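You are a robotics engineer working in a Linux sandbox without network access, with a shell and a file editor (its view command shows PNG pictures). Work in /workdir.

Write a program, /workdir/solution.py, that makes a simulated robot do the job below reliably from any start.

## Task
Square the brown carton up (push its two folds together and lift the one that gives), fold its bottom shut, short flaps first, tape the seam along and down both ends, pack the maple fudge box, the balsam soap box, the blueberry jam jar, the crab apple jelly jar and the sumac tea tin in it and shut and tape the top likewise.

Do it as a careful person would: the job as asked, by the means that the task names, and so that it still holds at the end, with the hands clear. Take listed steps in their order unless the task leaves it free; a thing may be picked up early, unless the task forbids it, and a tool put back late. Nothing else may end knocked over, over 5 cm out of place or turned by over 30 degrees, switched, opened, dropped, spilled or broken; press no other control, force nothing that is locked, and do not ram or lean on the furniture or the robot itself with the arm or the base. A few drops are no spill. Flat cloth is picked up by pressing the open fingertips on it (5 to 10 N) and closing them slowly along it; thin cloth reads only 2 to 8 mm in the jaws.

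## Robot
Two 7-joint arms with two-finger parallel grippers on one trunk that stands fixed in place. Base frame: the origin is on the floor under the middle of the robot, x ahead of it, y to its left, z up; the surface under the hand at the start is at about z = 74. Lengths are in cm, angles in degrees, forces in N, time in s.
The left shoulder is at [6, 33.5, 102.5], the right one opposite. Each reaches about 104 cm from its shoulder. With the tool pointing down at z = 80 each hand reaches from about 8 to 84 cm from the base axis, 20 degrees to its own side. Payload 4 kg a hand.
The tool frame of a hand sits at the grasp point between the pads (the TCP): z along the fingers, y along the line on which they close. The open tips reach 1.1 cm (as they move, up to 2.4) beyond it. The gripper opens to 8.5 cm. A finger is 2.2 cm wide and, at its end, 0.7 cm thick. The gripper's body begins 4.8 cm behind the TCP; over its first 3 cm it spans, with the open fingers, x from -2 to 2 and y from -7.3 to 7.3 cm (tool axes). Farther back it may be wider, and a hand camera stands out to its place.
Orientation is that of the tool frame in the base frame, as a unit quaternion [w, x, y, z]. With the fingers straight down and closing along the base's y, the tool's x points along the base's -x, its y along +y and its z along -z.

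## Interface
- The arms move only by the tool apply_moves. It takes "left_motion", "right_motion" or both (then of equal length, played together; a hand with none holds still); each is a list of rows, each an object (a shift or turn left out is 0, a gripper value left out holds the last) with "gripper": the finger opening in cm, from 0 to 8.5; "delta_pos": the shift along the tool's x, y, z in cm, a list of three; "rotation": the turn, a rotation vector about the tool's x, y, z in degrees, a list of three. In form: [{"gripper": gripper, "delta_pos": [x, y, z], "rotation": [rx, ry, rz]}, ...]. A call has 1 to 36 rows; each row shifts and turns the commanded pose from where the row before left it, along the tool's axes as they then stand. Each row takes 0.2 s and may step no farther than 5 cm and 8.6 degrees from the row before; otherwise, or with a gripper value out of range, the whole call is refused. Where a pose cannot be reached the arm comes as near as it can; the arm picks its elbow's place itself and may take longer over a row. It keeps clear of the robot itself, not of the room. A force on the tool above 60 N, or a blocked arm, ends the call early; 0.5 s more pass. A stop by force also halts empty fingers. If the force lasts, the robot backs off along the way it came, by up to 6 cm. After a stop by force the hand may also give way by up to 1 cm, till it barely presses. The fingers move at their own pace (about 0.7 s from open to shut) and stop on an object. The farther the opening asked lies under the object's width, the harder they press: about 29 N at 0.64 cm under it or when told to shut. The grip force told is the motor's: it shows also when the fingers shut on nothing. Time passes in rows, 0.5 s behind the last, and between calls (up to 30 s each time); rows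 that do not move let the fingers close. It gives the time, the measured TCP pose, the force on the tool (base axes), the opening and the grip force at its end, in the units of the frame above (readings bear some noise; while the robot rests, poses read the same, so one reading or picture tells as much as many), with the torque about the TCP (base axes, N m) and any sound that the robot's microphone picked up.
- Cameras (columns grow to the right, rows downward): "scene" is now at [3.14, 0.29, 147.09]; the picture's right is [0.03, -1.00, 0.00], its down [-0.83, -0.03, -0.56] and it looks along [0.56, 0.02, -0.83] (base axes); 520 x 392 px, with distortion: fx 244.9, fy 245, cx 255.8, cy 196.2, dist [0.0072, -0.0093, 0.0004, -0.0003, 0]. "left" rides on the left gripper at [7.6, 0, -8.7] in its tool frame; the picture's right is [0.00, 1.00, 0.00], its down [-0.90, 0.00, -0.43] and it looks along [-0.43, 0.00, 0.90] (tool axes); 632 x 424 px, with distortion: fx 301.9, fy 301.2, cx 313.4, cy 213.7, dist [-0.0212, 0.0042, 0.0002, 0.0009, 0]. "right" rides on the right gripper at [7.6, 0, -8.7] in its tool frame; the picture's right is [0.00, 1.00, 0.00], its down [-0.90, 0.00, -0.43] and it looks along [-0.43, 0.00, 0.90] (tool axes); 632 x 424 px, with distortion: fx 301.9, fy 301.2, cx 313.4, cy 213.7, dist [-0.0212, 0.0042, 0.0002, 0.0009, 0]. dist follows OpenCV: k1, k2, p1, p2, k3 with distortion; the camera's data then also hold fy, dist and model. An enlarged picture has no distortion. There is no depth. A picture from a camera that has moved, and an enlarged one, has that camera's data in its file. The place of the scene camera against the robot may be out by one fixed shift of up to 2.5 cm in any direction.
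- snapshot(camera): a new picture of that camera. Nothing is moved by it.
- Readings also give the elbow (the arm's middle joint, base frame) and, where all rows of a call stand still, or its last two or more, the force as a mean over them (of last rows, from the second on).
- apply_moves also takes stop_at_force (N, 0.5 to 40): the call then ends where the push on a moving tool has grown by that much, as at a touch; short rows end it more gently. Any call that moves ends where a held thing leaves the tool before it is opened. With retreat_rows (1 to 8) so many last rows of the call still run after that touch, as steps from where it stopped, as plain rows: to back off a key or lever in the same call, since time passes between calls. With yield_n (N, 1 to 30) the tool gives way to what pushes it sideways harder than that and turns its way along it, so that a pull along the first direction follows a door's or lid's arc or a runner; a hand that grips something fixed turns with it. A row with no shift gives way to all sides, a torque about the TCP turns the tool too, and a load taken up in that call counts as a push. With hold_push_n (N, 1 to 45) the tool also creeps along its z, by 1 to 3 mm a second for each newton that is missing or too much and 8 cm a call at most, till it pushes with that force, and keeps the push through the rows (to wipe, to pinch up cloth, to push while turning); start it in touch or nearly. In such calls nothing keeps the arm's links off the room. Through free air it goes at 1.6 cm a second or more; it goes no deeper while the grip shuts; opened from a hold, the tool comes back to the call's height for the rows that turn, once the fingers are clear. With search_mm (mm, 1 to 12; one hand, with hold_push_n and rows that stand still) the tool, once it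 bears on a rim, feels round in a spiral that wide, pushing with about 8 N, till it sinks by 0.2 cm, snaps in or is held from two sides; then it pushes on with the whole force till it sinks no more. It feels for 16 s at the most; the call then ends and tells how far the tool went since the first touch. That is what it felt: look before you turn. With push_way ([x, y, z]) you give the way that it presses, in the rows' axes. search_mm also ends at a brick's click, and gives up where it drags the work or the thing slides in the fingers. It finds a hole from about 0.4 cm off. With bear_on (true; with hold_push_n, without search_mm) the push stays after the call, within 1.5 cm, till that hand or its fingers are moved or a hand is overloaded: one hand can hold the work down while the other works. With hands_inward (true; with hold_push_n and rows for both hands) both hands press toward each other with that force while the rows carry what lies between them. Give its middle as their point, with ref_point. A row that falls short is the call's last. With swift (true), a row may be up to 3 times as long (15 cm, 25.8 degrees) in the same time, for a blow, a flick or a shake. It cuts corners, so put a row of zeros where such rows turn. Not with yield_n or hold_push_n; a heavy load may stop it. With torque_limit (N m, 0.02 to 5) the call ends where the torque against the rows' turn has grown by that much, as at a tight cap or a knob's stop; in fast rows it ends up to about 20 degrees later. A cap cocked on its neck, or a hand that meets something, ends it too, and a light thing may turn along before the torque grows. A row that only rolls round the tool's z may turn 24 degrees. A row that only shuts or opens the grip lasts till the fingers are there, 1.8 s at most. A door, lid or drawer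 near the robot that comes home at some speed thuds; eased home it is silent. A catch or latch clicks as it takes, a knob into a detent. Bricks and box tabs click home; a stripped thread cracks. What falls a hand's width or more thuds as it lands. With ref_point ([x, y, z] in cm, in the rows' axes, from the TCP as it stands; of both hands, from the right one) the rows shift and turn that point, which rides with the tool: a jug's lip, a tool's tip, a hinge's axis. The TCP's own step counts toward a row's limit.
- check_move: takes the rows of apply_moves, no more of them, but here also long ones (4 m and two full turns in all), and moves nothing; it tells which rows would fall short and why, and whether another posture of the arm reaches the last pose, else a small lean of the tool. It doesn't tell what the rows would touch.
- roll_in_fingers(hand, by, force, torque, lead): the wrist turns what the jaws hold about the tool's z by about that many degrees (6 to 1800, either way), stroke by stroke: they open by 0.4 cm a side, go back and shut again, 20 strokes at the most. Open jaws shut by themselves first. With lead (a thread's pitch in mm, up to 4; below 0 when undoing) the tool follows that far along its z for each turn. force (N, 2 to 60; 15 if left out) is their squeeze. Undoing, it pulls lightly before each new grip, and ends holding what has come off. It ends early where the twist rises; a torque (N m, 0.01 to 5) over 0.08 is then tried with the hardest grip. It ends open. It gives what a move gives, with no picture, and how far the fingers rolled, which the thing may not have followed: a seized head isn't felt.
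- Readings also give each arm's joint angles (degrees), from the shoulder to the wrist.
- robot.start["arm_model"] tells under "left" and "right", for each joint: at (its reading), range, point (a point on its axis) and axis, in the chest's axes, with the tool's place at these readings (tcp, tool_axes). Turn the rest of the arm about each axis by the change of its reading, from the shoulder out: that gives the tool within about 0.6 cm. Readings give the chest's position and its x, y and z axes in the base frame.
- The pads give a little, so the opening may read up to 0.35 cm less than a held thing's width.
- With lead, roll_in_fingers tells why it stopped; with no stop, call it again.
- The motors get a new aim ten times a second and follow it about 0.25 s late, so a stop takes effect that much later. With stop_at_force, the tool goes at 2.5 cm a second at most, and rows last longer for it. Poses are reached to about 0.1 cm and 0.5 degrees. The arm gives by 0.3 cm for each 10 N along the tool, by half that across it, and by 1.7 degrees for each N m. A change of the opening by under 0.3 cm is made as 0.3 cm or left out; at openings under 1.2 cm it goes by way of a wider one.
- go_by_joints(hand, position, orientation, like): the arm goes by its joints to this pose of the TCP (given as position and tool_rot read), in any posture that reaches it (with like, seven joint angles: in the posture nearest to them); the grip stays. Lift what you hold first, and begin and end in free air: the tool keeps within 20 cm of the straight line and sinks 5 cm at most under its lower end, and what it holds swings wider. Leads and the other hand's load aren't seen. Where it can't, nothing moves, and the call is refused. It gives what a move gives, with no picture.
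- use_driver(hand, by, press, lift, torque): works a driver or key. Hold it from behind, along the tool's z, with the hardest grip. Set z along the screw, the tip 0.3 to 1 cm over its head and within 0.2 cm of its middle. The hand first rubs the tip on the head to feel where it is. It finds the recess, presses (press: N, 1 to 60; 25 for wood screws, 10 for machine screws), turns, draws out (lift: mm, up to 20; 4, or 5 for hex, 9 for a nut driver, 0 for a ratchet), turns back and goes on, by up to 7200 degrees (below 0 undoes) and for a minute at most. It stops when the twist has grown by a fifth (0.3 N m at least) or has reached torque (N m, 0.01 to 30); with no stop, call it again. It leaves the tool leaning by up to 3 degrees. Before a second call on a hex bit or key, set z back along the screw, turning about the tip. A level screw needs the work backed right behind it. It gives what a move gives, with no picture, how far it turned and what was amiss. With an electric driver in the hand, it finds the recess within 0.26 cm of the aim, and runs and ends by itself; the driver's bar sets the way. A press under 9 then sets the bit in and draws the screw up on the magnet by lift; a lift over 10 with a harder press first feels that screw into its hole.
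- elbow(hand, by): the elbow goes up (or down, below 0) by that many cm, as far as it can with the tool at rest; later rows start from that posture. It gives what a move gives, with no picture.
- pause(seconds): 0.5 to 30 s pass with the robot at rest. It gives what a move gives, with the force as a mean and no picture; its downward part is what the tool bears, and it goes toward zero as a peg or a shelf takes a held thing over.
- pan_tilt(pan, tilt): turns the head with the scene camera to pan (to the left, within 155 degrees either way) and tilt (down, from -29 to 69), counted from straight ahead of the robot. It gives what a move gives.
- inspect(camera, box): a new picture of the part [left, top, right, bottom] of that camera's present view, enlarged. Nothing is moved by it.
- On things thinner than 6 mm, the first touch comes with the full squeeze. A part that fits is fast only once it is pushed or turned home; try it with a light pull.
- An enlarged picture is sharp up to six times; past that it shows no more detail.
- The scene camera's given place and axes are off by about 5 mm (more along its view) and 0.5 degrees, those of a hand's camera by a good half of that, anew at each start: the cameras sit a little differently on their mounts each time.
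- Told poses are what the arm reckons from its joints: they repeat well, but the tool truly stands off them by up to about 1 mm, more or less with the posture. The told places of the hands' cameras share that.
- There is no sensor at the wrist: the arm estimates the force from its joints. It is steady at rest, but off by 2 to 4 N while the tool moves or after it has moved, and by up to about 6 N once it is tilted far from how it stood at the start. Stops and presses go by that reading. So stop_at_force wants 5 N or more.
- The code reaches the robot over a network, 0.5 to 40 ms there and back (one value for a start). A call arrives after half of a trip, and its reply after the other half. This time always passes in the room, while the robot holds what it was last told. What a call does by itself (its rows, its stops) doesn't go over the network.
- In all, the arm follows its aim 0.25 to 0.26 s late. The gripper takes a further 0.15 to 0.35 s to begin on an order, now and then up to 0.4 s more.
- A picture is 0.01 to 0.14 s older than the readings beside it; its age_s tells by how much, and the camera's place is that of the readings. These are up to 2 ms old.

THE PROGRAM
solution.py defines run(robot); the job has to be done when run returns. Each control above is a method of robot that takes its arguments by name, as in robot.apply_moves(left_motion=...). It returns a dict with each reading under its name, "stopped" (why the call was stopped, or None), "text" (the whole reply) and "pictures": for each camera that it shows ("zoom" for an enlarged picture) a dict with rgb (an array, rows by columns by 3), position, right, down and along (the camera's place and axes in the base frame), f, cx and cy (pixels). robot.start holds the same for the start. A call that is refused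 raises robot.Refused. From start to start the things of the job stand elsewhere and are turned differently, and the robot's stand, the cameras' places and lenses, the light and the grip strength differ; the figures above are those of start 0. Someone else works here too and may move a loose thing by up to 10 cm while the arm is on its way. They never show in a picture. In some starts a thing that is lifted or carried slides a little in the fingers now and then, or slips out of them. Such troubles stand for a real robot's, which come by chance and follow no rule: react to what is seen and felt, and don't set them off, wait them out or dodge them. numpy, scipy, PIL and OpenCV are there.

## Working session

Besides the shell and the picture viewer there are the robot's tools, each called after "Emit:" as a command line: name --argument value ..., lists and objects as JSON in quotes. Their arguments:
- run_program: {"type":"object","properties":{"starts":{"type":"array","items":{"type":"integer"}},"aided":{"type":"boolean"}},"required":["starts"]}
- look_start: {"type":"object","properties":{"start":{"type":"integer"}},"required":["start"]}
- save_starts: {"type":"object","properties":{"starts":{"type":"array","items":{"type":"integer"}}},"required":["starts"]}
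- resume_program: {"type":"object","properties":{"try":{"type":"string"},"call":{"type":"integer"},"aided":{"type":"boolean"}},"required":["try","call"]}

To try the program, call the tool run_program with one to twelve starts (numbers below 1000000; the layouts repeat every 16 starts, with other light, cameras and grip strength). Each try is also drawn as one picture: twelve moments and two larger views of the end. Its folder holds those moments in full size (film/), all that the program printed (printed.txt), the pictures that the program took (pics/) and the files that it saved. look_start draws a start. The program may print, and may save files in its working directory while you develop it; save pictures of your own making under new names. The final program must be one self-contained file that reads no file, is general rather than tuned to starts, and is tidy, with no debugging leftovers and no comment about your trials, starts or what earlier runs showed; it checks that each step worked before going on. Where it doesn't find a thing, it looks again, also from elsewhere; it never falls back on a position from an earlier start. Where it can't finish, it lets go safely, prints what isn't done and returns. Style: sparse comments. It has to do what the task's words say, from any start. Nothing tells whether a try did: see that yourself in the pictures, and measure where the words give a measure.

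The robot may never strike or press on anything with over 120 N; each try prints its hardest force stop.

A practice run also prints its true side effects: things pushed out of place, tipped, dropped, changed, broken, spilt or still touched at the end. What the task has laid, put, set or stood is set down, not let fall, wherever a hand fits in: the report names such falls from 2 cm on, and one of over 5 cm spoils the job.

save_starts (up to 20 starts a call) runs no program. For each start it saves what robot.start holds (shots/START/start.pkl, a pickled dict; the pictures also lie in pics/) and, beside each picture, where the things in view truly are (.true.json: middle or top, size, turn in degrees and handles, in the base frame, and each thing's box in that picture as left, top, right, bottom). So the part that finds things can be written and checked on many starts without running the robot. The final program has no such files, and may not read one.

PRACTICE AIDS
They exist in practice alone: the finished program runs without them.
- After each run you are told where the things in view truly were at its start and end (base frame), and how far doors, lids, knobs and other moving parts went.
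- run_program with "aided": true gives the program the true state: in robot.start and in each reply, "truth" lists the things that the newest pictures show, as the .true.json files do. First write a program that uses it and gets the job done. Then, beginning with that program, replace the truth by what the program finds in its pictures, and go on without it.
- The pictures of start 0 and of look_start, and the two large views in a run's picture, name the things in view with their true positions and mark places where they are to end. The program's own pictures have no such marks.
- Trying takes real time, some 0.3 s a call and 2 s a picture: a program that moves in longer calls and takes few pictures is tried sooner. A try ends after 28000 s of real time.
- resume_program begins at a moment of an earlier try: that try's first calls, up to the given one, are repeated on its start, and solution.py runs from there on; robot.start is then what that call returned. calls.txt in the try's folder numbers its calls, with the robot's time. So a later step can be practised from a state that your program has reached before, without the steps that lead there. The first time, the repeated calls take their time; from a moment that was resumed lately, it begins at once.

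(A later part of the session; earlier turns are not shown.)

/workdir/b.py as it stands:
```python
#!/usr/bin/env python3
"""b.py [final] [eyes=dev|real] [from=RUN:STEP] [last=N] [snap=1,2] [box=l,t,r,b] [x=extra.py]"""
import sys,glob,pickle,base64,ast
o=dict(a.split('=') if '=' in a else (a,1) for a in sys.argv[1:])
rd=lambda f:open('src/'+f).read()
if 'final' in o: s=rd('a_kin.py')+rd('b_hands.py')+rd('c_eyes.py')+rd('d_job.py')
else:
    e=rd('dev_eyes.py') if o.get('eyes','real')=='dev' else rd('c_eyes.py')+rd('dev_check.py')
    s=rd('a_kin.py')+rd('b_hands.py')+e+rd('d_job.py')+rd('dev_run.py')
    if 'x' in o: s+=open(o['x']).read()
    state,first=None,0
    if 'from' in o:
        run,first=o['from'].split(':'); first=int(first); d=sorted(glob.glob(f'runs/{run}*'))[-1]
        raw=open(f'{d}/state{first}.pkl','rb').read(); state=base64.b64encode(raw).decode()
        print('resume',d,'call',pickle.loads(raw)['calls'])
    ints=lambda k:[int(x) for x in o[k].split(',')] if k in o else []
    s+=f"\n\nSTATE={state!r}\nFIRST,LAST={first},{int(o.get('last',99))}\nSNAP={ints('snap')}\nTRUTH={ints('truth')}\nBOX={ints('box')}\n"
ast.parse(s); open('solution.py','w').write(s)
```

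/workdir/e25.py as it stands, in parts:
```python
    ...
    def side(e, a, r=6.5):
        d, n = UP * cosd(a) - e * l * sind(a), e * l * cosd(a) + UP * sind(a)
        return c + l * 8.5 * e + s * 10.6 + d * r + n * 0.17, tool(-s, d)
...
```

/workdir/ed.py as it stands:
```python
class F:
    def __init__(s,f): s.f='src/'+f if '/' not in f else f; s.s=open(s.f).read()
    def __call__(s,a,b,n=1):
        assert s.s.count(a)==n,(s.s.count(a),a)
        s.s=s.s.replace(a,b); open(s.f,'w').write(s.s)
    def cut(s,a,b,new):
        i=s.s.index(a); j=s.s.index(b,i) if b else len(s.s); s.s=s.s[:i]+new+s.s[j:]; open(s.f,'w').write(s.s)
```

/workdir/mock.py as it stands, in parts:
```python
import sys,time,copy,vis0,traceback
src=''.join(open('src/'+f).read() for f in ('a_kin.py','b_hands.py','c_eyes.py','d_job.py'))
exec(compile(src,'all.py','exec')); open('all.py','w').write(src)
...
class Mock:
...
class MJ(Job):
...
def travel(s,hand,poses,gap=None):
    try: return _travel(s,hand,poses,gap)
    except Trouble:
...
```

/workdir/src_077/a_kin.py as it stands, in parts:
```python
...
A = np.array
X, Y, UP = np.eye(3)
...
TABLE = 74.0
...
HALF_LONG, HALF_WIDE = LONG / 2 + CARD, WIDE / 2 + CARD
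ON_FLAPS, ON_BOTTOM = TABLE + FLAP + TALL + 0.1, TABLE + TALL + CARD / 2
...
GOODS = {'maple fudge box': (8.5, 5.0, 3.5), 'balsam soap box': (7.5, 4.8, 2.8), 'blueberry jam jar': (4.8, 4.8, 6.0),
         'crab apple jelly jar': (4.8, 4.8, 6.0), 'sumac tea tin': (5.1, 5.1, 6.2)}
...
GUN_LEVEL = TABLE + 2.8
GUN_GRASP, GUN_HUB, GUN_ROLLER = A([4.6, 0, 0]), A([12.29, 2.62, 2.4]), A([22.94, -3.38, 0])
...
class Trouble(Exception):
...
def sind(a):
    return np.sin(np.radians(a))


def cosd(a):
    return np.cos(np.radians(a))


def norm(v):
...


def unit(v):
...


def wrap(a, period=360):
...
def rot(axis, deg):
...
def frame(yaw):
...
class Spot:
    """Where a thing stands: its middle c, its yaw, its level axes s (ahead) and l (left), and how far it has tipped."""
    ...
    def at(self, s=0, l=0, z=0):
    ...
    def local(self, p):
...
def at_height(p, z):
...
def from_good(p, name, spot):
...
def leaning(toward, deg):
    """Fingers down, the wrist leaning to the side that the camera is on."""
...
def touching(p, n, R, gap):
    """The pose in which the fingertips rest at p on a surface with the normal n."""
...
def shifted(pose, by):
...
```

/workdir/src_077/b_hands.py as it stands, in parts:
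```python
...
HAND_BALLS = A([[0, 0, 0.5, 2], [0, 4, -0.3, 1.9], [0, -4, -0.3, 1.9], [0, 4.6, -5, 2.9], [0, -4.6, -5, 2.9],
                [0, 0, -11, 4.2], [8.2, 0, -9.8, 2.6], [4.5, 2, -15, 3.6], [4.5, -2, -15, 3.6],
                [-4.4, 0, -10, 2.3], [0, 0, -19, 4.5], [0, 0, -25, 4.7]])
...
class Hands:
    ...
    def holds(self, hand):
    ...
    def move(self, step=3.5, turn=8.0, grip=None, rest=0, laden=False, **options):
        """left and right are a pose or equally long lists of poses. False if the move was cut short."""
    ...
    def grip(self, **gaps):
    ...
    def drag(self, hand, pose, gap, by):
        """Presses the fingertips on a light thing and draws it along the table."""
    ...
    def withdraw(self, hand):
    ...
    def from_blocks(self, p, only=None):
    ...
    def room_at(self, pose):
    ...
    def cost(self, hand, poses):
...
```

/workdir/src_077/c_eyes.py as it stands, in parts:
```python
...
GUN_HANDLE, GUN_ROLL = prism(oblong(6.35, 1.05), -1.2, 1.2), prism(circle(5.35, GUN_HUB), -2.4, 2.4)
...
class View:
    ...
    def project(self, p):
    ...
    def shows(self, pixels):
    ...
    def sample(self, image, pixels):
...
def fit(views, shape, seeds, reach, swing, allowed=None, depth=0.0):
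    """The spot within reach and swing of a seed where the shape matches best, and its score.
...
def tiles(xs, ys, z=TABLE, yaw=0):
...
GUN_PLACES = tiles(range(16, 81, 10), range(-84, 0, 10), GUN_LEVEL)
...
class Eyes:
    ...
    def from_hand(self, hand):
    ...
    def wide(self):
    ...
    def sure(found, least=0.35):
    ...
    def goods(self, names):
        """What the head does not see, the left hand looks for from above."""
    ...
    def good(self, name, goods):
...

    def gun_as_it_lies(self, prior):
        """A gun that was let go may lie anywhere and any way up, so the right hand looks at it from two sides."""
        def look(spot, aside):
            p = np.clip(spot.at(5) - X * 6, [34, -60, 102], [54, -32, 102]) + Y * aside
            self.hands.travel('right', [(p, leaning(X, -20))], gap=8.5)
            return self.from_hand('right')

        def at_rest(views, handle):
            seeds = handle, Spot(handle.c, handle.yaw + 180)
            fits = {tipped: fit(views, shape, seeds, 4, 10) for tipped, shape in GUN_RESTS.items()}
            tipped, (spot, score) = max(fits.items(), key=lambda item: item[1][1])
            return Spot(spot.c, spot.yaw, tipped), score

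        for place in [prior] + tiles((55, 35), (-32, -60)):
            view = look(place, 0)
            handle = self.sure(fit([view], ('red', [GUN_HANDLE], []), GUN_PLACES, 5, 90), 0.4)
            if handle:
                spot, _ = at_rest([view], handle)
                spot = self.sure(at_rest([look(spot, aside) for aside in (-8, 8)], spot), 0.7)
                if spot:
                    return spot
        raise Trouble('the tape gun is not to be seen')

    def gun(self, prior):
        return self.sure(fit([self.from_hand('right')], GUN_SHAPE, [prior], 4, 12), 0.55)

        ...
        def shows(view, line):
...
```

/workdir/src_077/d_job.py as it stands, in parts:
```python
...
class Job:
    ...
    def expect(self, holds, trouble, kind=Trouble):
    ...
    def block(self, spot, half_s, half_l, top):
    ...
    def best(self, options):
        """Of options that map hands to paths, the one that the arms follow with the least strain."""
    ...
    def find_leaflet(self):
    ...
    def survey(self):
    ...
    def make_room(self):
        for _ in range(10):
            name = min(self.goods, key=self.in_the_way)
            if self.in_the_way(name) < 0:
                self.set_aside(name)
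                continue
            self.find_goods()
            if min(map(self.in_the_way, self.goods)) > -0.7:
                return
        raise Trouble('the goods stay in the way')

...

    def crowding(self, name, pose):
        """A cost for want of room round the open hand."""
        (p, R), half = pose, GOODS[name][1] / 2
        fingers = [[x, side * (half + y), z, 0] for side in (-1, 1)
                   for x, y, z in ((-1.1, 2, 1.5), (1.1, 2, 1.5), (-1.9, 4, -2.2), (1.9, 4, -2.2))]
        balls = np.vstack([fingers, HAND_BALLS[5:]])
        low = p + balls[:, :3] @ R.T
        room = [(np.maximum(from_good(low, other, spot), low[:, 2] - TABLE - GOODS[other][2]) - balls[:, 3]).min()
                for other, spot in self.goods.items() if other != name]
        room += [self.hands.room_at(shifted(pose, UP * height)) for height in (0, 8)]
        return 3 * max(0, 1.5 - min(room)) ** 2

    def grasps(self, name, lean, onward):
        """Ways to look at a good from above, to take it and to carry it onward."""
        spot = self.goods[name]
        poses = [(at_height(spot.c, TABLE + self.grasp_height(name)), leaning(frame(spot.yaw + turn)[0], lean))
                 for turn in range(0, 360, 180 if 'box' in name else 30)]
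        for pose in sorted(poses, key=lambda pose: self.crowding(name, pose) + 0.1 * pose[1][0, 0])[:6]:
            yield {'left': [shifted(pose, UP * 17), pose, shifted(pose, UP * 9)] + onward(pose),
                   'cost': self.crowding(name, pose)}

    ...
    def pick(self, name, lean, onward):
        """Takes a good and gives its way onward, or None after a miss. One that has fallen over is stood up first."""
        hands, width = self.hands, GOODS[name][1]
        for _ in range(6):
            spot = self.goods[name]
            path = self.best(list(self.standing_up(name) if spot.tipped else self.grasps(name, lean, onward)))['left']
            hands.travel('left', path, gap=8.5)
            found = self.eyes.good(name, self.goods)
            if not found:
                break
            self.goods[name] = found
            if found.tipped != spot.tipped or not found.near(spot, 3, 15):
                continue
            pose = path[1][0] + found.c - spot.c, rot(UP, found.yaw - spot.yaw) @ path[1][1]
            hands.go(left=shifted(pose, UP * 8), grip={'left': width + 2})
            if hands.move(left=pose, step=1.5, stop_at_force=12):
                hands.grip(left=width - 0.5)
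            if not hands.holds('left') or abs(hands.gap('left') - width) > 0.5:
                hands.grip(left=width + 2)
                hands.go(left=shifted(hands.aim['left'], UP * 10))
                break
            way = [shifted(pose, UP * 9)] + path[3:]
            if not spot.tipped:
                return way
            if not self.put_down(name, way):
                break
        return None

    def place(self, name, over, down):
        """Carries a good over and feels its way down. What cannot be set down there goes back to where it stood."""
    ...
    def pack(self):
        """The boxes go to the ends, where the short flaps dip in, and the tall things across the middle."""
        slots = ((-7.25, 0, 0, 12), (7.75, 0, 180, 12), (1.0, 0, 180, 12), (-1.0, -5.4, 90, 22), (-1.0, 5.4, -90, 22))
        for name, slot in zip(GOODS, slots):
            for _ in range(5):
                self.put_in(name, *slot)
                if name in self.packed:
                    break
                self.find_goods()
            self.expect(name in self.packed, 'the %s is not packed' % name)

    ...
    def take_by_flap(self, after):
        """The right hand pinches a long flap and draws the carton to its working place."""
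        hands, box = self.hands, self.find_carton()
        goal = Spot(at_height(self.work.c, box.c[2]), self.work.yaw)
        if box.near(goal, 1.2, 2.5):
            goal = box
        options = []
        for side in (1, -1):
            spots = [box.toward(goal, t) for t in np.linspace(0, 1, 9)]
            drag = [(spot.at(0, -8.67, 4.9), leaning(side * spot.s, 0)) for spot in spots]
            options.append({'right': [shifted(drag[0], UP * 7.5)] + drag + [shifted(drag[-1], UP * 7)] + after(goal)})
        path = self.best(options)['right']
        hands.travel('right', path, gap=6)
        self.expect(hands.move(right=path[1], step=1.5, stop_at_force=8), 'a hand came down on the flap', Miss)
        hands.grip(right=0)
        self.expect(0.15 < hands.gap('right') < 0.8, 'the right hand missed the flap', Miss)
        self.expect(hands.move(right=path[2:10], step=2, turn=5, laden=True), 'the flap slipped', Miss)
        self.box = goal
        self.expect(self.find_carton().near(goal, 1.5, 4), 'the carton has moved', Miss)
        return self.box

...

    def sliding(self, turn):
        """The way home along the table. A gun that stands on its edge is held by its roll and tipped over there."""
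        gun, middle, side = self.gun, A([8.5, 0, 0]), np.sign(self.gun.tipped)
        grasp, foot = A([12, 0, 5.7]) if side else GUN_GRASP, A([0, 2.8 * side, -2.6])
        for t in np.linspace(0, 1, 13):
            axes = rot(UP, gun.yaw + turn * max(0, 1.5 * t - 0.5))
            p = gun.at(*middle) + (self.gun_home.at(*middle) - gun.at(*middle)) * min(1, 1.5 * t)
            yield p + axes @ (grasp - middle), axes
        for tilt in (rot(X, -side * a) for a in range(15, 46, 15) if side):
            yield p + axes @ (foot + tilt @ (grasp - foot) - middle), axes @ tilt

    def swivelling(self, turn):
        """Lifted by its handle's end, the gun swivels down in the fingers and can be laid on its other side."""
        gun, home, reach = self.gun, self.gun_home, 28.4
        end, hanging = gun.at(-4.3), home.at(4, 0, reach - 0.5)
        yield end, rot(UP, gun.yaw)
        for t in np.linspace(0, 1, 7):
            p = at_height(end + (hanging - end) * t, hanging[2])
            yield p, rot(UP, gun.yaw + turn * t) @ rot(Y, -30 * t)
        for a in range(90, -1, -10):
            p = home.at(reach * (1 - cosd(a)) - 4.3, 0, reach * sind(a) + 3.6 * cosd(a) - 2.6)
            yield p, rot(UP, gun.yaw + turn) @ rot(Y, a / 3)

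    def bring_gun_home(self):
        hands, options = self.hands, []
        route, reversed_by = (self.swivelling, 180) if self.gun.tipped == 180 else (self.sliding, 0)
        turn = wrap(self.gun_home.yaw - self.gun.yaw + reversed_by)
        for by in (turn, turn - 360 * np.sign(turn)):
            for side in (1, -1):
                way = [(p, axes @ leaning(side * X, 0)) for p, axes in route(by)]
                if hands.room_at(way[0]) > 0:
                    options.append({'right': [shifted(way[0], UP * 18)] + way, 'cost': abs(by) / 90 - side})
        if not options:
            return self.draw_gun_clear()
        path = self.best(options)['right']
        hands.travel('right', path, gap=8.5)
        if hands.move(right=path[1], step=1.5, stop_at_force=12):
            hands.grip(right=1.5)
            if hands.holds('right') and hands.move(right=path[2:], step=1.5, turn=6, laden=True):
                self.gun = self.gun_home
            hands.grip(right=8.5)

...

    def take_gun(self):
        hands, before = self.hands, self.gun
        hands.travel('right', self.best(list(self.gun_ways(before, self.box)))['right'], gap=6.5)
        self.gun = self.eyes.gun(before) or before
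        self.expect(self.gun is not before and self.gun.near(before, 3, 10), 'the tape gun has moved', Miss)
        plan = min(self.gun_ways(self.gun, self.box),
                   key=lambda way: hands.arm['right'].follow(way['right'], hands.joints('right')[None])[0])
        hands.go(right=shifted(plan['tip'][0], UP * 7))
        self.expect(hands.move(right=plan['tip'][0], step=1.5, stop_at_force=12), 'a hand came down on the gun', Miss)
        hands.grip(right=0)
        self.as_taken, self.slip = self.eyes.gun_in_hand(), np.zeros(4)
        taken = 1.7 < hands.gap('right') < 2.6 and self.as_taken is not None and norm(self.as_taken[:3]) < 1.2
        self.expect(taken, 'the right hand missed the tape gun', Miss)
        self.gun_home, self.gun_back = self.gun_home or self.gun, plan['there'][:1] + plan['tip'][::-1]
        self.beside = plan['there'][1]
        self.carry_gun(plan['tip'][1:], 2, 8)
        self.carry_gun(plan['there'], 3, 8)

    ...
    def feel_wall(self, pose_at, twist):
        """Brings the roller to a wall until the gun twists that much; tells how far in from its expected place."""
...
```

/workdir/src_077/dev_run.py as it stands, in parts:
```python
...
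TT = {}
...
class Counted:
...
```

```bash
cd /workdir && cat > /tmp/e.py <<'E'
import sys; sys.path.insert(0,'/workdir')
from ed import F
c=F('c_eyes.py')
c.cut('    def gun_as_it_lies(self, prior):','        def at_rest(views','''    def over_gun(self, p, aside):
        """The right hand's view of a place, aslant where that is far off."""
        above = np.clip(p - X * 6, [34, -60, 102], [54, -32, 102]) + Y * aside
        self.hands.travel('right', [(above, leaning(X, np.interp(p[0], [60, 75], [-20, -38])))], gap=8.5)
        return self.from_hand('right')

    def gun_as_it_lies(self, prior):
        """A gun that was let go may lie anywhere and any way up, so the right hand looks at it from two sides."""
''')
c.cut('        for place in [prior] + tiles((55, 35)','    def gun(self, prior):','''        for place in [prior] + tiles((62, 35), (-32, -60)):
            view = self.over_gun(place.at(5), 0)
            handle = self.sure(fit([view], ('red', [GUN_HANDLE], []), GUN_PLACES, 5, 90), 0.4)
            if handle:
                spot, _ = at_rest([view], handle)
                spot = self.sure(at_rest([self.over_gun(spot.at(5), aside) for aside in (-8, 8)], spot), 0.7)
                if spot:
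                    return spot
        return None

    def propped_handle(self):
        """The handle of a gun that leans on something: the bar in space that is red in several views."""
        def red(p):
            return sum(view.shows(pixels) * (view.sample(view.tints['red'], pixels) - 0.3)
                       for view in views for pixels in [view.project(p)])

        views = [self.over_gun(A([x, -32, 0]), aside) for x in (42, 58, 74) for aside in (-12, 8)]
        room = np.mgrid[15:88, -85:10, 1:30].reshape(3, 73, -1).T + UP * TABLE
        middles, bars = room[red(room) > 1], []
        for pitch in range(0, 61, 10) if len(middles) else ():
            for yaw in range(0, 360, 10):
                bar = np.linspace(GUN_HANDLE * [0.1, 0.5, 0.5], GUN_HANDLE * [0.9, 0.5, 0.5], 4).reshape(-1, 3)
                score = red(middles[:, None] + bar @ (rot(UP, yaw) @ rot(Y, pitch)).T).mean(axis=1)
                bars.append((Spot(middles[score.argmax()], yaw, pitch), score.max()))
        return self.sure(max(bars, key=lambda bar: bar[1], default=(None, 0)), 0.8)

''')
d=F('d_job.py')
d.cut('''        path = self.best(options)['right']
        hands.travel('right', path, gap=8.5)''','    def take_gun(self):','''        if self.shift_gun(options):
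            self.gun = self.gun_home

    def shift_gun(self, options, **how):
        hands, path, there = self.hands, self.best(options)['right'], False
        hands.travel('right', path, gap=8.5)
        if hands.move(right=path[1], step=1.5, stop_at_force=12):
            hands.grip(right=1.5)
            there = hands.holds('right') and hands.move(right=path[2:], step=1.5, turn=6, laden=True, **how)
            hands.grip(right=8.5)
        return there

    def way_out(self, p):
        def merit(way):
            room = np.minimum(8, self.hands.from_blocks(p + np.outer([4, 8, 12], way)))
            return room.sum() + way @ unit(self.gun_home.c - p)

        return max((frame(yaw)[0] for yaw in range(-150, -29, 15)), key=merit)

    def draw_gun_clear(self):
        """Where the hand has no room at the handle, the gun is drawn away by its hub."""
        hub = self.gun.at(GUN_HUB[0], GUN_HUB[1] * cosd(self.gun.tipped), 3)
        way = self.way_out(hub)
        self.hands.drag('right', touching(hub, UP, leaning(way, 25), 0), 0, way * 12)

    def take_gun_down(self):
        """A gun that leans on something is drawn into the open by its handle and lowered."""
        handle, options = self.eyes.propped_handle(), []
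        self.expect(handle and self.gun_home, 'the tape gun is not to be seen')
        end = handle.c + self.way_out(at_height(handle.c, GUN_LEVEL)) * 14
        for R in (leaning(side * handle.s, lean) for side in (1, -1) for lean in (-25, 0, 25)):
            way = handle.c - R[:, 2] * 10, handle.c, end, at_height(end, GUN_LEVEL + 1.5)
            options.append({'right': [(p, R) for p in way], 'cost': -3 * min(3, self.hands.room_at((handle.c, R)))})
        self.shift_gun(options, stop_at_force=15)
        self.gun = Spot(at_height(end, GUN_LEVEL), handle.yaw)

    def tidy_gun(self):
        """Sees to it that the gun lies flat in its place, also after it has slipped."""
        for _ in range(8):
            self.hands.withdraw('right')
            gun = self.eyes.gun_as_it_lies(self.gun)
            if not gun:
                self.take_gun_down()
                continue
            home = self.gun_home = self.gun_home or gun
            self.gun = gun
            if not gun.tipped and norm(gun.c - home.c) < 2.5 and abs(wrap(gun.yaw - home.yaw)) < 12:
                return
            self.bring_gun_home()
        raise Trouble('the tape gun is not back in its place')

''')
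d.cut('    def crowding(self, name, pose):','    def grasps(self','''    def room_round(self, name, pose):
        """The room round the open hand at a good."""
        (p, R), half = pose, GOODS[name][1] / 2
        fingers = [[x * part, side * (half + y), z, 0] for side in (-1, 1) for part in (-1, 0, 1)
                   for x, y, z in ((1.1, 2, 1.5), (1.9, 4, -2.2))]
        balls = np.vstack([fingers, HAND_BALLS[5:]])
        low = p + balls[:, :3] @ R.T
        room = [(np.maximum(from_good(low, other, spot), low[:, 2] - TABLE - GOODS[other][2]) - balls[:, 3]).min()
                for other, spot in self.goods.items() if other != name]
        return min(room + [self.hands.room_at(shifted(pose, UP * height)) for height in (1.5, 8)])

    def crowding(self, name, pose):
        return 3 * max(0, 1.5 - self.room_round(name, pose)) ** 2

    def draw_box_clear(self, name, grasp):
        """A box that the fingers cannot get round is drawn into the open by its top."""
        hands, spot, (length, width, height), options = self.hands, self.goods[name], GOODS[name], []
        for way in (frame(spot.yaw + turn)[0] for turn in range(0, 360, 30)):
            rim = A([spot.at(s * length / 2, l * width / 2) + way * far
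                     for s in (-1, 0, 1) for l in (-1, 0, 1) for far in (2, 5)])
            gaps = [from_good(rim, other, there) for other, there in self.goods.items() if other != name]
            gaps += [side.local(rim)[:, 0] for side in self.borders] + [hands.from_blocks(rim)]
            press = touching(spot.at(z=height), UP, leaning(way, 20), 0)
            rooms = A([np.min(gaps), hands.room_at(press), self.room_round(name, shifted(grasp, way * 5))])
            options.append({'left': [shifted(press, UP * 12), press, shifted(press, way * 5)],
                            'cost': 3 * np.sum(np.maximum(0, 2.5 - rooms) ** 2)})
        _, press, end = self.best(options)['left']
        hands.drag('left', press, 0, end[0] - press[0])
        hands.withdraw('left')

''')
d('''            hands.travel('left', path, gap=8.5)
            found = self.eyes.good''','''            if 'box' in name and self.room_round(name, path[1]) < 0.3:
                self.draw_box_clear(name, path[1])
                break
            hands.travel('left', path, gap=8.5)
            found = self.eyes.good''')
d('''        for _ in range(10):
            name = min(self.goods''','''        for _ in range(14):
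            name = min(self.goods''')
d('''            for _ in range(5):
                self.put_in''','''            for _ in range(6):
                self.put_in''')
E
python3 /tmp/e.py && python3 - <<'E'
from ed import F
F('./mock.py')("    def feel_wall(","    def draw_box_clear(s,n,g): s.moved.append('DRAW %s %.1f'%(n,s.room_round(n,g))); raise Trouble('draw')\n    def pick(s,n,*a):\n        w=Job.pick(s,n,*a)\n        if 'box' in n: s.moved.append('r%.1f'%s.room_round(n,shifted(w[0],-UP*9)))\n        return w\n    def feel_wall(")
E
cat > x_raw.py <<'E'


def run(robot):
    robot = Counted(robot)
    job = Job(robot); hands = job.hands
    job.eyes.pan = -5; job.eyes.wide()
    job.leaflet = Spot([76.5, -1.5, TABLE], 6)
    job.eyes.leaflet = lambda: job.leaflet
    job.find_leaflet()
    job.box = Spot([47.05, -8.1, ON_FLAPS], 23); job.block(job.box, HALF_LONG, HALF_WIDE, ON_FLAPS + .3)
    job.gun = job.gun_home = Spot([48.5, -55, GUN_LEVEL], 20)
    for k in ('gun_as_it_lies', 'propped_handle'):
        def wrapped(*a, f=getattr(job.eyes, k), k=k):
            t = time.process_time(); g = f(*a); T = TT.get('red tape gun', {})
            print(k, g and (g.c.round(1), round(g.yaw), g.tipped), 'true', T.get('centre'), T.get('yaw'), T.get('tilt'), 'cpu %.0f' % (time.process_time() - t))
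            robot.snapshot(camera='scene')
            return g
        setattr(job.eyes, k, wrapped)
    hands.grip(right=5)
    job.tidy_gun()
E
./b.py eyes=real x=x_raw.py; sh mall.sh | grep -v "^     " | cut -c1-250 | sed 's/cant.*cpu//'
```

```text
0 ok work [48. -9.] 21  19 suma[41, 0]>[56, 18] blue[52, 8]>[66, 16] r1.9 bals[66, 4]>[68, 27] flat+4.4 r3.0 r2.2
1 ok work [45.6 -6.8] 25  21 r3.5 mapl[46, -2]>[41, 19] suma[54, -11]>[65, 10] crab[32, -8]>[53, 19] blue[21, -5]>[33, 28] r1.9 r5.3
2 ok work [48. -9.] 21  20 r1.5 bals[62, 13]>[60, 19] r2.3 r1.7
3 ok work [46.5 -7.7] 23  19 r6.2 bals[60, 12]>[64, 15] r2.2 r3.1
4 ok work [47.  -8.1] 22  20 suma[44, 0]>[31, 9] r5.5 bals[58, 2]>[66, 13] blue[35, 0]>[43, 25] r3.9 mapl[46, 14]>[54, 20] r5.1 r2.2
5 ok work [48.5 -9.5] 20  19 r8.2 bals[65, -1]>[69, 20] r3.3 r1.7
6 ok work [47.  -8.1] 22  19 r3.3 bals[58, 16]>[66, 17] blue[47, 15]>[38, 17] r1.9 r3.7
7 ok work [47.  -8.1] 22  18 r1.6 mapl[49, 8]>[40, 16] r4.4 r5.8
8 ok work [46.1 -7.2] 24  20 suma[52, -2]>[63, 15] r1.7 bals[61, 3]>[60, 26] r3.0 mapl[51, 16]>[48, 21] r4.9 r1.7
9 ok work [41.  -2.4] 32  20 r3.0 bals[47, 13]>[53, 24] suma[59, 11]>[61, 15] blue[26, 8]>[25, 13] flat+5.2 r5.0 r2.5
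10 ok work [48. -9.] 21  20 suma[53, -4]>[56, 18] blue[40, -1]>[40, 26] r2.2 bals[62, 8]>[68, 15] r1.5 r2.4
11 ok work [46.1 -7.2] 24  19 crab[38, 16]>[34, 18] flat+1.7 r3.2 r5.7
12 ok work [40.5 -1.9] 32  19 crab[49, 12]>[56, 19] r1.4 mapl[41, 22]>[68, 28] r3.1 r3.1
13 ok work [47.  -8.1] 22  20 r2.9 bals[47, 1]>[58, 18] suma[38, 4]>[43, 26] r1.7 r6.5
14 ok work [42.4 -3.7] 29  18 r1.7 r3.2
15 ok work [47.  -8.1] 22  18 flat+0.6 r4.3 r2.3
```

Emit:
resume_program --try "077_start127" --call 158 --aided true

```text
start 127: the program ran to its end; ended at 465 s after 43 calls; force stops 0; side effects: gift carton front bottom is still touched; picture: runs/078_start127/film.png
truly, at the start (base frame, cm): brown carton middle [47.8, -1.2, 74.2], turned -71.0 degrees; maple fudge box middle [52.3, 31.6, 75.7], turned 12.0 degrees; brown carton inside top [43.6, -2.6, 82.8], turned -71.0 degrees; balsam soap box middle [40.6, 25.9, 75.4], turned -176.0 degrees; blueberry jam jar middle [52.8, 18.3, 77.0], turned -142.0 degrees; crab apple jelly jar middle [35.6, 35.7, 77.0], turned 20.0 degrees; sumac tea tin middle [67.1, 14.2, 77.1], turned -160.0 degrees; brown carton left bottom flap middle [38.2, -0.8, 74.9], turned to 0.0 degrees (shut 90.0, open 0.0); brown carton front bottom flap middle [39.0, -4.2, 74.2], turned to 0.0 degrees (shut 90.0, open 0.0); brown carton left wall middle [46.7, 2.1, 74.9], turned to 2.0 degrees (shut 90.0, open 0.0); brown carton back bottom flap middle [44.5, -20.3, 75.2], turned to 0.0 degrees (shut 90.0, open 0.0); brown carton left top flap middle [55.2, 5.1, 74.9], turned to 0.0 degrees (shut 90.0, open 0.0); brown carton back wall middle [53.3, -17.2, 75.2], turned to 178.0 degrees (shut 90.0, open 0.0); brown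 carton front top flap middle [56.7, 1.9, 74.2], turned to 0.0 degrees (shut 90.0, open 0.0); brown carton back top flap middle [62.2, -14.2, 75.2], turned to 0.0 degrees (shut 90.0, open 0.0)
truly, at the end (base frame, cm): brown carton middle [44.0, -0.1, 87.6], turned -157.0 degrees; maple fudge box middle [52.3, 31.6, 75.7], turned 12.0 degrees; brown carton inside top [47.4, -8.1, 92.1], turned -157.0 degrees; balsam soap box middle [40.6, 25.9, 75.4], turned -176.0 degrees; blueberry jam jar middle [52.8, 18.3, 77.0], turned -142.0 degrees; crab apple jelly jar middle [35.6, 35.7, 77.0], turned 20.0 degrees; sumac tea tin middle [67.1, 14.2, 77.1], turned -160.0 degrees; brown carton front bottom flap middle [45.7, -4.0, 92.7], turned to 90.2 degrees (shut 90.0, open 0.0); brown carton left bottom flap middle [54.3, -5.0, 92.3], turned to 90.0 degrees (shut 90.0, open 0.0); brown carton right bottom flap middle [39.9, -11.4, 92.3], turned to 90.0 degrees (shut 90.0, open 0.0); brown carton back bottom flap middle [48.5, -12.3, 92.7], turned to 90.0 degrees (shut 90.0, open 0.0); brown carton left wall middle [58.3, -3.5, 87.6], turned to 87.7 degrees (shut 90.0, open 0.0); brown carton right wall middle [35.9, -12.9, 87.6], turned to 87.7 degrees (shut 90.0, open 0.0); brown carton front top flap middle [44.0, -0.1, 78.3], turned to 0.3 degrees (shut 90.0, open 0.0); brown carton back wall middle [50.2, -16.3, 87.6], turned to 92.3 degrees (shut 90.0, open 0.0); brown carton left top flap middle [58.3, -3.5, 78.7], turned to 0.0 degrees (shut 90.0, open 0.0)
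truly, parts that move: brown carton left bottom flap turns from 90 (shut) to 0 (open) degrees: 0 at the start, 0 to 135.5 on the way, 90 at the end; brown carton front bottom flap turns from 90 (shut) to 0 (open) degrees: 0 at the start, -2.6 to 90.3 on the way, 90.2 at the end; brown carton left wall turns from 90 (shut) to 0 (open) degrees: 2 at the start, 2 to 89.1 on the way, 87.7 at the end; brown carton back bottom flap turns from 90 (shut) to 0 (open) degrees: 0 at the start, -0.4 to 90.3 on the way, 90 at the end; brown carton left top flap turns from 90 (shut) to 0 (open) degrees: 0 at the start, 0 to 0 on the way, 0 at the end; brown carton back wall turns from 90 (shut) to 0 (open) degrees: 178 at the start, 90.9 to 178 on the way, 92.3 at the end; brown carton front top flap turns from 90 (shut) to 0 (open) degrees: 0 at the start, 0 to 1.5 on the way, 0.3 at the end; brown carton back top flap turns from 90 (shut) to 0 (open) degrees: 0 at the start, -0.3 to 1.7 on the way, 1.1 at the end
gun_as_it_lies (array([ 73.4, -19.2,  76.8]), 197, 90) true None None None cpu 5
gun_as_it_lies (array([ 44.9, -45.6,  76.8]), 19, 180) true [53.3, -44.2, 76.7] 20.0 176 cpu 4
gun_as_it_lies (array([ 48.5, -55.3,  76.8]), 21, 0) true [55.7, -50.5, 76.9] 21.0 0 cpu 5
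```

```bash
cd /workdir && sed -i 's/^    job.tidy_gun()/    hands.withdraw("right"); job.take_gun_down(); robot.snapshot(camera="scene"); job.tidy_gun()/' x_raw.py && ./b.py eyes=real x=x_raw.py
```

```text
(no output)
```

Emit:
resume_program --try "077_start127" --call 158 --aided true

```text
start 127: the program crashed; ended at 384 s after 28 calls; force stops 0; side effects: gift carton front bottom is still touched; picture: runs/079_start127/film.png
truly, at the start (base frame, cm): brown carton middle [47.8, -1.2, 74.2], turned -71.0 degrees; maple fudge box middle [52.3, 31.6, 75.7], turned 12.0 degrees; brown carton inside top [43.6, -2.6, 82.8], turned -71.0 degrees; balsam soap box middle [40.6, 25.9, 75.4], turned -176.0 degrees; blueberry jam jar middle [52.8, 18.3, 77.0], turned -142.0 degrees; crab apple jelly jar middle [35.6, 35.7, 77.0], turned 20.0 degrees; sumac tea tin middle [67.1, 14.2, 77.1], turned -160.0 degrees; brown carton left bottom flap middle [38.2, -0.8, 74.9], turned to 0.0 degrees (shut 90.0, open 0.0); brown carton front bottom flap middle [39.0, -4.2, 74.2], turned to 0.0 degrees (shut 90.0, open 0.0); brown carton left wall middle [46.7, 2.1, 74.9], turned to 2.0 degrees (shut 90.0, open 0.0); brown carton back bottom flap middle [44.5, -20.3, 75.2], turned to 0.0 degrees (shut 90.0, open 0.0); brown carton left top flap middle [55.2, 5.1, 74.9], turned to 0.0 degrees (shut 90.0, open 0.0); brown carton back wall middle [53.3, -17.2, 75.2], turned to 178.0 degrees (shut 90.0, open 0.0); brown carton front top flap middle [56.7, 1.9, 74.2], turned to 0.0 degrees (shut 90.0, open 0.0); brown carton back top flap middle [62.2, -14.2, 75.2], turned to 0.0 degrees (shut 90.0, open 0.0)
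truly, at the end (base frame, cm): brown carton middle [44.0, 0.0, 87.6], turned -157.0 degrees; maple fudge box middle [52.3, 31.6, 75.7], turned 12.0 degrees; brown carton inside top [47.4, -8.0, 92.1], turned -157.0 degrees; balsam soap box middle [40.6, 25.9, 75.4], turned -176.0 degrees; blueberry jam jar middle [52.8, 18.3, 77.0], turned -142.0 degrees; crab apple jelly jar middle [35.6, 35.7, 77.0], turned 20.0 degrees; sumac tea tin middle [67.1, 14.2, 77.1], turned -160.0 degrees; brown carton front bottom flap middle [45.7, -4.0, 92.7], turned to 90.3 degrees (shut 90.0, open 0.0); brown carton left bottom flap middle [54.3, -5.0, 92.3], turned to 90.0 degrees (shut 90.0, open 0.0); brown carton right bottom flap middle [39.9, -11.4, 92.3], turned to 90.0 degrees (shut 90.0, open 0.0); brown carton back bottom flap middle [48.5, -12.3, 92.7], turned to 90.1 degrees (shut 90.0, open 0.0); brown carton left wall middle [58.3, -3.4, 87.6], turned to 87.7 degrees (shut 90.0, open 0.0); brown carton right wall middle [35.9, -12.9, 87.6], turned to 87.7 degrees (shut 90.0, open 0.0); brown carton back wall middle [50.2, -16.3, 87.6], turned to 92.3 degrees (shut 90.0, open 0.0); brown carton front top flap middle [44.0, -0.1, 78.3], turned to 0.5 degrees (shut 90.0, open 0.0); brown carton right top flap middle [35.9, -12.9, 78.7], turned to -0.0 degrees (shut 90.0, open 0.0)
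truly, parts that move: brown carton left bottom flap turns from 90 (shut) to 0 (open) degrees: 0 at the start, 0 to 90 on the way, 90 at the end; brown carton front bottom flap turns from 90 (shut) to 0 (open) degrees: 0 at the start, 0 to 90.3 on the way, 90.3 at the end; brown carton left wall turns from 90 (shut) to 0 (open) degrees: 2 at the start, 2 to 87.7 on the way, 87.7 at the end; brown carton back bottom flap turns from 90 (shut) to 0 (open) degrees: 0 at the start, 0 to 90.2 on the way, 90.1 at the end; brown carton left top flap turns from 90 (shut) to 0 (open) degrees: 0 at the start, 0 to 0 on the way, 0 at the end; brown carton back wall turns from 90 (shut) to 0 (open) degrees: 178 at the start, 92.3 to 178 on the way, 92.3 at the end; brown carton front top flap turns from 90 (shut) to 0 (open) degrees: 0 at the start, 0 to 0.6 on the way, 0.5 at the end; brown carton back top flap turns from 90 (shut) to 0 (open) degrees: 0 at the start, 0 to 1.1 on the way, 1 at the end
propped_handle (array([ 73., -25.,  78.]), 10, 40) true [66.0, -25.0, 78.9] -177.0 90 cpu 3
gun_as_it_lies (array([ 75. , -25.1,  76.8]), 181, -90) true [65.8, -25.1, 78.9] -177.0 90 cpu 3
Traceback (most recent call last):
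  File "solution.py", line 2099, in run
    hands.withdraw("right"); job.take_gun_down(); robot.snapshot(camera="scene"); job.tidy_gun()
                                                                                  ~~~~~~~~~~~~^^
  File "solution.py", line 1806, in tidy_gun
    self.bring_gun_home()
    ~~~~~~~~~~~~~~~~~~~^^
  File "solution.py", line 1758, in bring_gun_home
    if self.shift_gun(options):
       ~~~~~~~~~~~~~~^^^^^^^^^
  File "solution.py", line 1762, in shift_gun
    hands, path, there = self.hands, self.best(options)['right'], False
                                     ~~~~~~~~~^^^^^^^^^
  File "solution.py", line 1089, in best
    self.expect(np.isfinite(min(costs, default=np.inf)), 'the work is out of reach')
    ~~~~~~~~~~~^^^^^^^^^^^^^^^^^^^^^^^^^^^^^^^^^^^^^^^^^^^^^^^^^^^^^^^^^^^^^^^^^^^^^
  File "solution.py", line 1068, in expect
    raise kind(trouble)
<run_path>.Trouble: the work is out of reach
```

```bash
cd /workdir && cut -c1-200 runs/079_start127/log.txt | head -24; python3 - <<'E'
import cv2,numpy as np,glob
n=sorted(glob.glob('runs/079_start127/pics/*_right.png'))[-9:]; print(n[0],n[-1])
ims=[cv2.resize(cv2.imread(k),(400,268)) for k in n]
cv2.imwrite('v/m.png',np.vstack([np.hstack(ims[i:i+3]) for i in (0,3,6)]))
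E
```

```text
2 t344 run:2098 appl r[55.3,-23.4,114.5] F[1,-1,-3] g5.0/0  thud 
3 t345 over_gun:868 appl r[55.3,-23.4,114.5] F[1,-1,-3] g8.5/0   
4 t349 over_gun:868 go_b r[34.8,-28.0,104.4] F[1,0,-2] g8.5/0   q[-74, 47, -83, 104, -3, 77, -48] 
5 t352 over_gun:868 go_b r[36.0,-44.0,102.0] F[1,-1,-2] g8.5/0   q[-98, 47, -122, 122, 50, 72, -37] 
7 t354 over_gun:868 appl r[36.1,-24.0,102.0] F[0,-2,-1] g8.5/0   
9 t356 over_gun:868 appl r[52.0,-44.1,101.9] F[-1,-3,-2] g8.5/0   
11 t358 over_gun:868 appl r[52.2,-24.0,102.0] F[0,0,-2] g8.5/0   
13 t360 over_gun:868 appl r[54.1,-44.0,101.9] F[0,-1,-2] g8.5/0   
15 t362 over_gun:868 appl r[54.2,-24.1,102.0] F[-1,-2,-1] g8.5/0   
18 t368 shift_gun:1763 appl r[69.0,-26.0,87.1] F[-1,-1,-1] g8.5/0   
19 t372 shift_gun:1764 appl r[73.0,-25.2,78.6] F[0,-1,2] g8.5/0 stopped in row 7 (right hand): the force on the tool changed by as much as was asked; the commanded pose now lies on the row's line, as 
21 t375 withdraw:374 appl r[71.1,-25.5,90.4] F[2,-2,0] g8.5/0   
22 t377 over_gun:868 appl r[54.0,-34.0,101.9] F[0,0,0] g8.5/0   
24 t380 over_gun:868 appl r[54.0,-40.0,102.0] F[0,-1,-2] g8.5/0   
26 t382 over_gun:868 appl r[54.0,-24.1,102.0] F[0,0,-1] g8.5/0   
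EYE 27 gun_as_it_lies tipped -90 [75.0, -25.1] 181 err [-0.37, 2.11, -0.0] -2.3 score 0.55
runs/079_start127/pics/199_right.png runs/079_start127/pics/221_right.png
```

View /workdir/v/m.png

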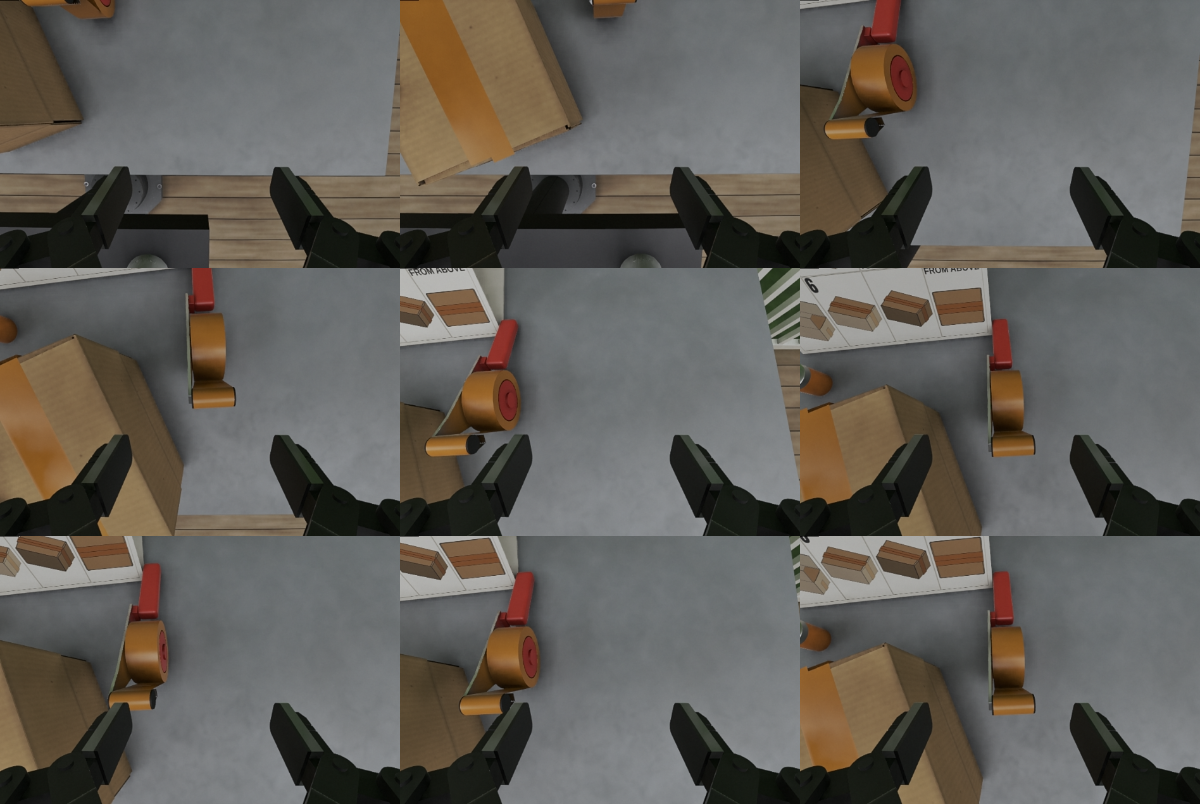

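```bash
cd /workdir; cat > t_home.py <<'E'
import mock,sys
from mock import *
r=Mock(15); j=r.job=MJ(r); j.moved=[]; H=j.hands; j.survey()
j.box=Spot([47.05,-8.1,ON_FLAPS],23); j.block(j.box,HALF_LONG,HALF_WIDE,ON_FLAPS+.3)
j.gun_home=Spot([48.5,-55,GUN_LEVEL],20)
class Done(Exception): pass
def sg(options,**k):
    o=Job.best(j,options); raise Done('ok %.1f'%H.cost('right',o['right']))
def dr(*a): raise Done('drag %.1f'%H.cost('right',[shifted(a[1],UP*12),a[1],shifted(a[1],a[3])]))
H.drag=dr
if len(sys.argv)<2:
    j.gun=Spot([75,-25.1,GUN_LEVEL],181,-90)
    try: j.bring_gun_home()
    except Trouble as t: print(t)
else:
    j.shift_gun=sg; rnd=np.random.default_rng(int(sys.argv[1])); n=0; res={}
    while n<45:
        yaw=rnd.uniform(-180,180); hub=A([rnd.uniform(35,72),rnd.uniform(-60,-18),GUN_LEVEL]); t=int(rnd.choice([0,180,90,-90]))
        g=Spot(hub-12*frame(yaw)[0],yaw,t)
        if H.from_blocks(A([g.at(s) for s in (-6,0,6,18,23)])).min()<1.5 or H.from_blocks(hub)<4: continue
        n+=1; j.gun=g
        try: j.bring_gun_home()
        except (Done,Trouble) as d:
            k=str(d).split()[0]; res[k]=res.get(k,0)+1
            if 'reach' in str(d) or 'inf' in str(d): print(g.c[:2].round(),round(yaw),t,d)
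    print(res)
E
python3 t_home.py; (python3 t_home.py 1 > /tmp/a.txt & python3 t_home.py 2 > /tmp/b.txt; wait; cat /tmp/a.txt /tmp/b.txt)
```

```text
       right pose 17/17 [ 62.1 -57.2  82. ] z[-0.24  0.66 -0.71] x[0.94 0.34 0.  ] alone:0
       right pose 17/17 [ 62.1 -57.2  82. ] z[-0.24  0.66 -0.71] x[-0.94 -0.34  0.  ] alone:0
       right pose 17/17 [ 62.1 -57.2  82. ] z[-0.24  0.66 -0.71] x[0.94 0.34 0.  ] alone:0
       right pose 17/17 [ 62.1 -57.2  82. ] z[-0.24  0.66 -0.71] x[-0.94 -0.34  0.  ] alone:0
the work is out of reach
[ 58. -55.] 4 -90 the work is out of reach
[ 45. -52.] -33 -90 the work is out of reach
[ 36. -30.] 14 -90 the work is out of reach
[ 53. -60.] 81 -90 the work is out of reach
[ 47. -44.] 150 -90 the work is out of reach
[ 70. -20.] -158 180 the work is out of reach
[ 65. -38.] 115 -90 the work is out of reach
[ 74. -33.] 128 180 the work is out of reach
[ 26. -38.] 32 180 the work is out of reach
[ 28. -28.] -28 180 the work is out of reach
[ 49. -42.] -57 -90 the work is out of reach
[ 45. -45.] -92 -90 the work is out of reach
[ 71. -44.] -135 -90 the work is out of reach
[ 60. -30.] -77 -90 the work is out of reach
[ 72. -48.] -105 -90 the work is out of reach
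{'the': 15, 'ok': 27, 'drag': 3}
[ 56. -28.] 4 -90 the work is out of reach
[ 61. -44.] 65 -90 the work is out of reach
[ 57. -30.] -22 -90 the work is out of reach
[ 73. -38.] -166 180 the work is out of reach
[ 50. -32.] -127 -90 the work is out of reach
[ 49. -54.] 166 -90 the work is out of reach
[ 59. -33.] -92 -90 the work is out of reach
[ 34. -52.] 71 -90 the work is out of reach
[ 73. -29.] 149 180 the work is out of reach
[ 51. -49.] -140 -90 the work is out of reach
[ 67. -61.] 82 180 the work is out of reach
[ 60. -34.] 170 -90 the work is out of reach
{'ok': 31, 'the': 12, 'drag': 2}
```

```bash
cd /workdir && cat > /tmp/e.py <<'E'
import sys; sys.path.insert(0,'/workdir')
from ed import F
d=F('d_job.py')
d('''    def sliding(self, turn):
        """The way home along the table. A gun''','''    def sliding(self, goal, turn):
        """The way along the table. A gun''')
d("(self.gun_home.at(*middle) - gun.at(*middle))","(goal.at(*middle) - gun.at(*middle))")
d("def swivelling(self, turn):","def swivelling(self, goal, turn):")
d('''        gun, home, reach = self.gun, self.gun_home, 28.4
        end, hanging = gun.at(-4.3), home.at(4, 0, reach - 0.5)''','''        gun, reach = self.gun, 28.4
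        end, hanging = gun.at(-4.3), goal.at(4, 0, reach - 0.5)''')
d("p = home.at(reach * (1","p = goal.at(reach * (1")
d.cut("    def bring_gun_home(self):","    def shift_gun(",'''    def gun_moves(self, goal):
        route, reversed_by = (self.swivelling, 180) if self.gun.tipped == 180 else (self.sliding, 0)
        turn = wrap(goal.yaw - self.gun.yaw + reversed_by)
        for by in (turn, turn - 360 * np.sign(turn)):
            for side in (1, -1):
                way = [(p, axes @ leaning(side * X, 0)) for p, axes in route(goal, by)]
                path = [shifted(way[0], UP * 18)] + way
                if self.hands.room_at(way[0]) > 0 and self.hands.cost('right', path) < 10:
                    yield {'right': path, 'cost': abs(by) / 90 - side}

    def bring_gun_home(self):
        """Where the whole way home is out of reach, the gun first goes to a place in easy reach."""
        home = self.gun_home
        easy = A([max(45, self.edge + 16), -45, GUN_LEVEL])
        yaws = home.yaw + A([0, -45, 45, -90, 90, 180])
        for goal in [home] + [Spot(easy - frame(yaw)[0] * 8.5, yaw) for yaw in yaws]:
            options = list(self.gun_moves(goal))
            if options:
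                self.gun = goal if self.shift_gun(options) else self.gun
                return
        self.draw_gun_clear()

''')
d('''        """Where the hand has no room at the handle, the gun is drawn away by its hub."""
        hub = self.gun.at(GUN_HUB[0], GUN_HUB[1] * cosd(self.gun.tipped), 3)
        way = self.way_out(hub)
        self.hands.drag('right', touching(hub, UP, leaning(way, 25), 0), 0, way * 12)
''','''        """Where the hand cannot take the gun, it draws it away by the top of its roll."""
        top = self.gun.at(GUN_HUB[0], GUN_HUB[1] * cosd(self.gun.tipped), 3 + 5 * abs(sind(self.gun.tipped)))
        way = self.way_out(top)
        self.hands.drag('right', touching(top, UP, leaning(way, 25), 0), 0, way * 12)
''')
d.cut("        end = handle.c + self.way_out(","        self.shift_gun(options, stop",'''        p = handle.at(z=0.7)
        end = p + self.way_out(at_height(p, GUN_LEVEL)) * 14
        for side in (1, -1):
            for lean in (-20, 0, 20):
                R = leaning(side * handle.s, lean)
                path = [(at, R) for at in (p - R[:, 2] * 10, p, end, at_height(end, GUN_LEVEL + 1.5))]
                options.append({'right': path, 'cost': abs(lean) / 4 - 3 * min(1, self.hands.room_at((p, R)))})
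''')
E
python3 /tmp/e.py; (python3 t_home.py 1 > /tmp/a.txt & python3 t_home.py 2 > /tmp/b.txt; wait; cat /tmp/a.txt /tmp/b.txt)
```

```text
{'ok': 37, 'drag': 8}
{'ok': 40, 'drag': 5}
```

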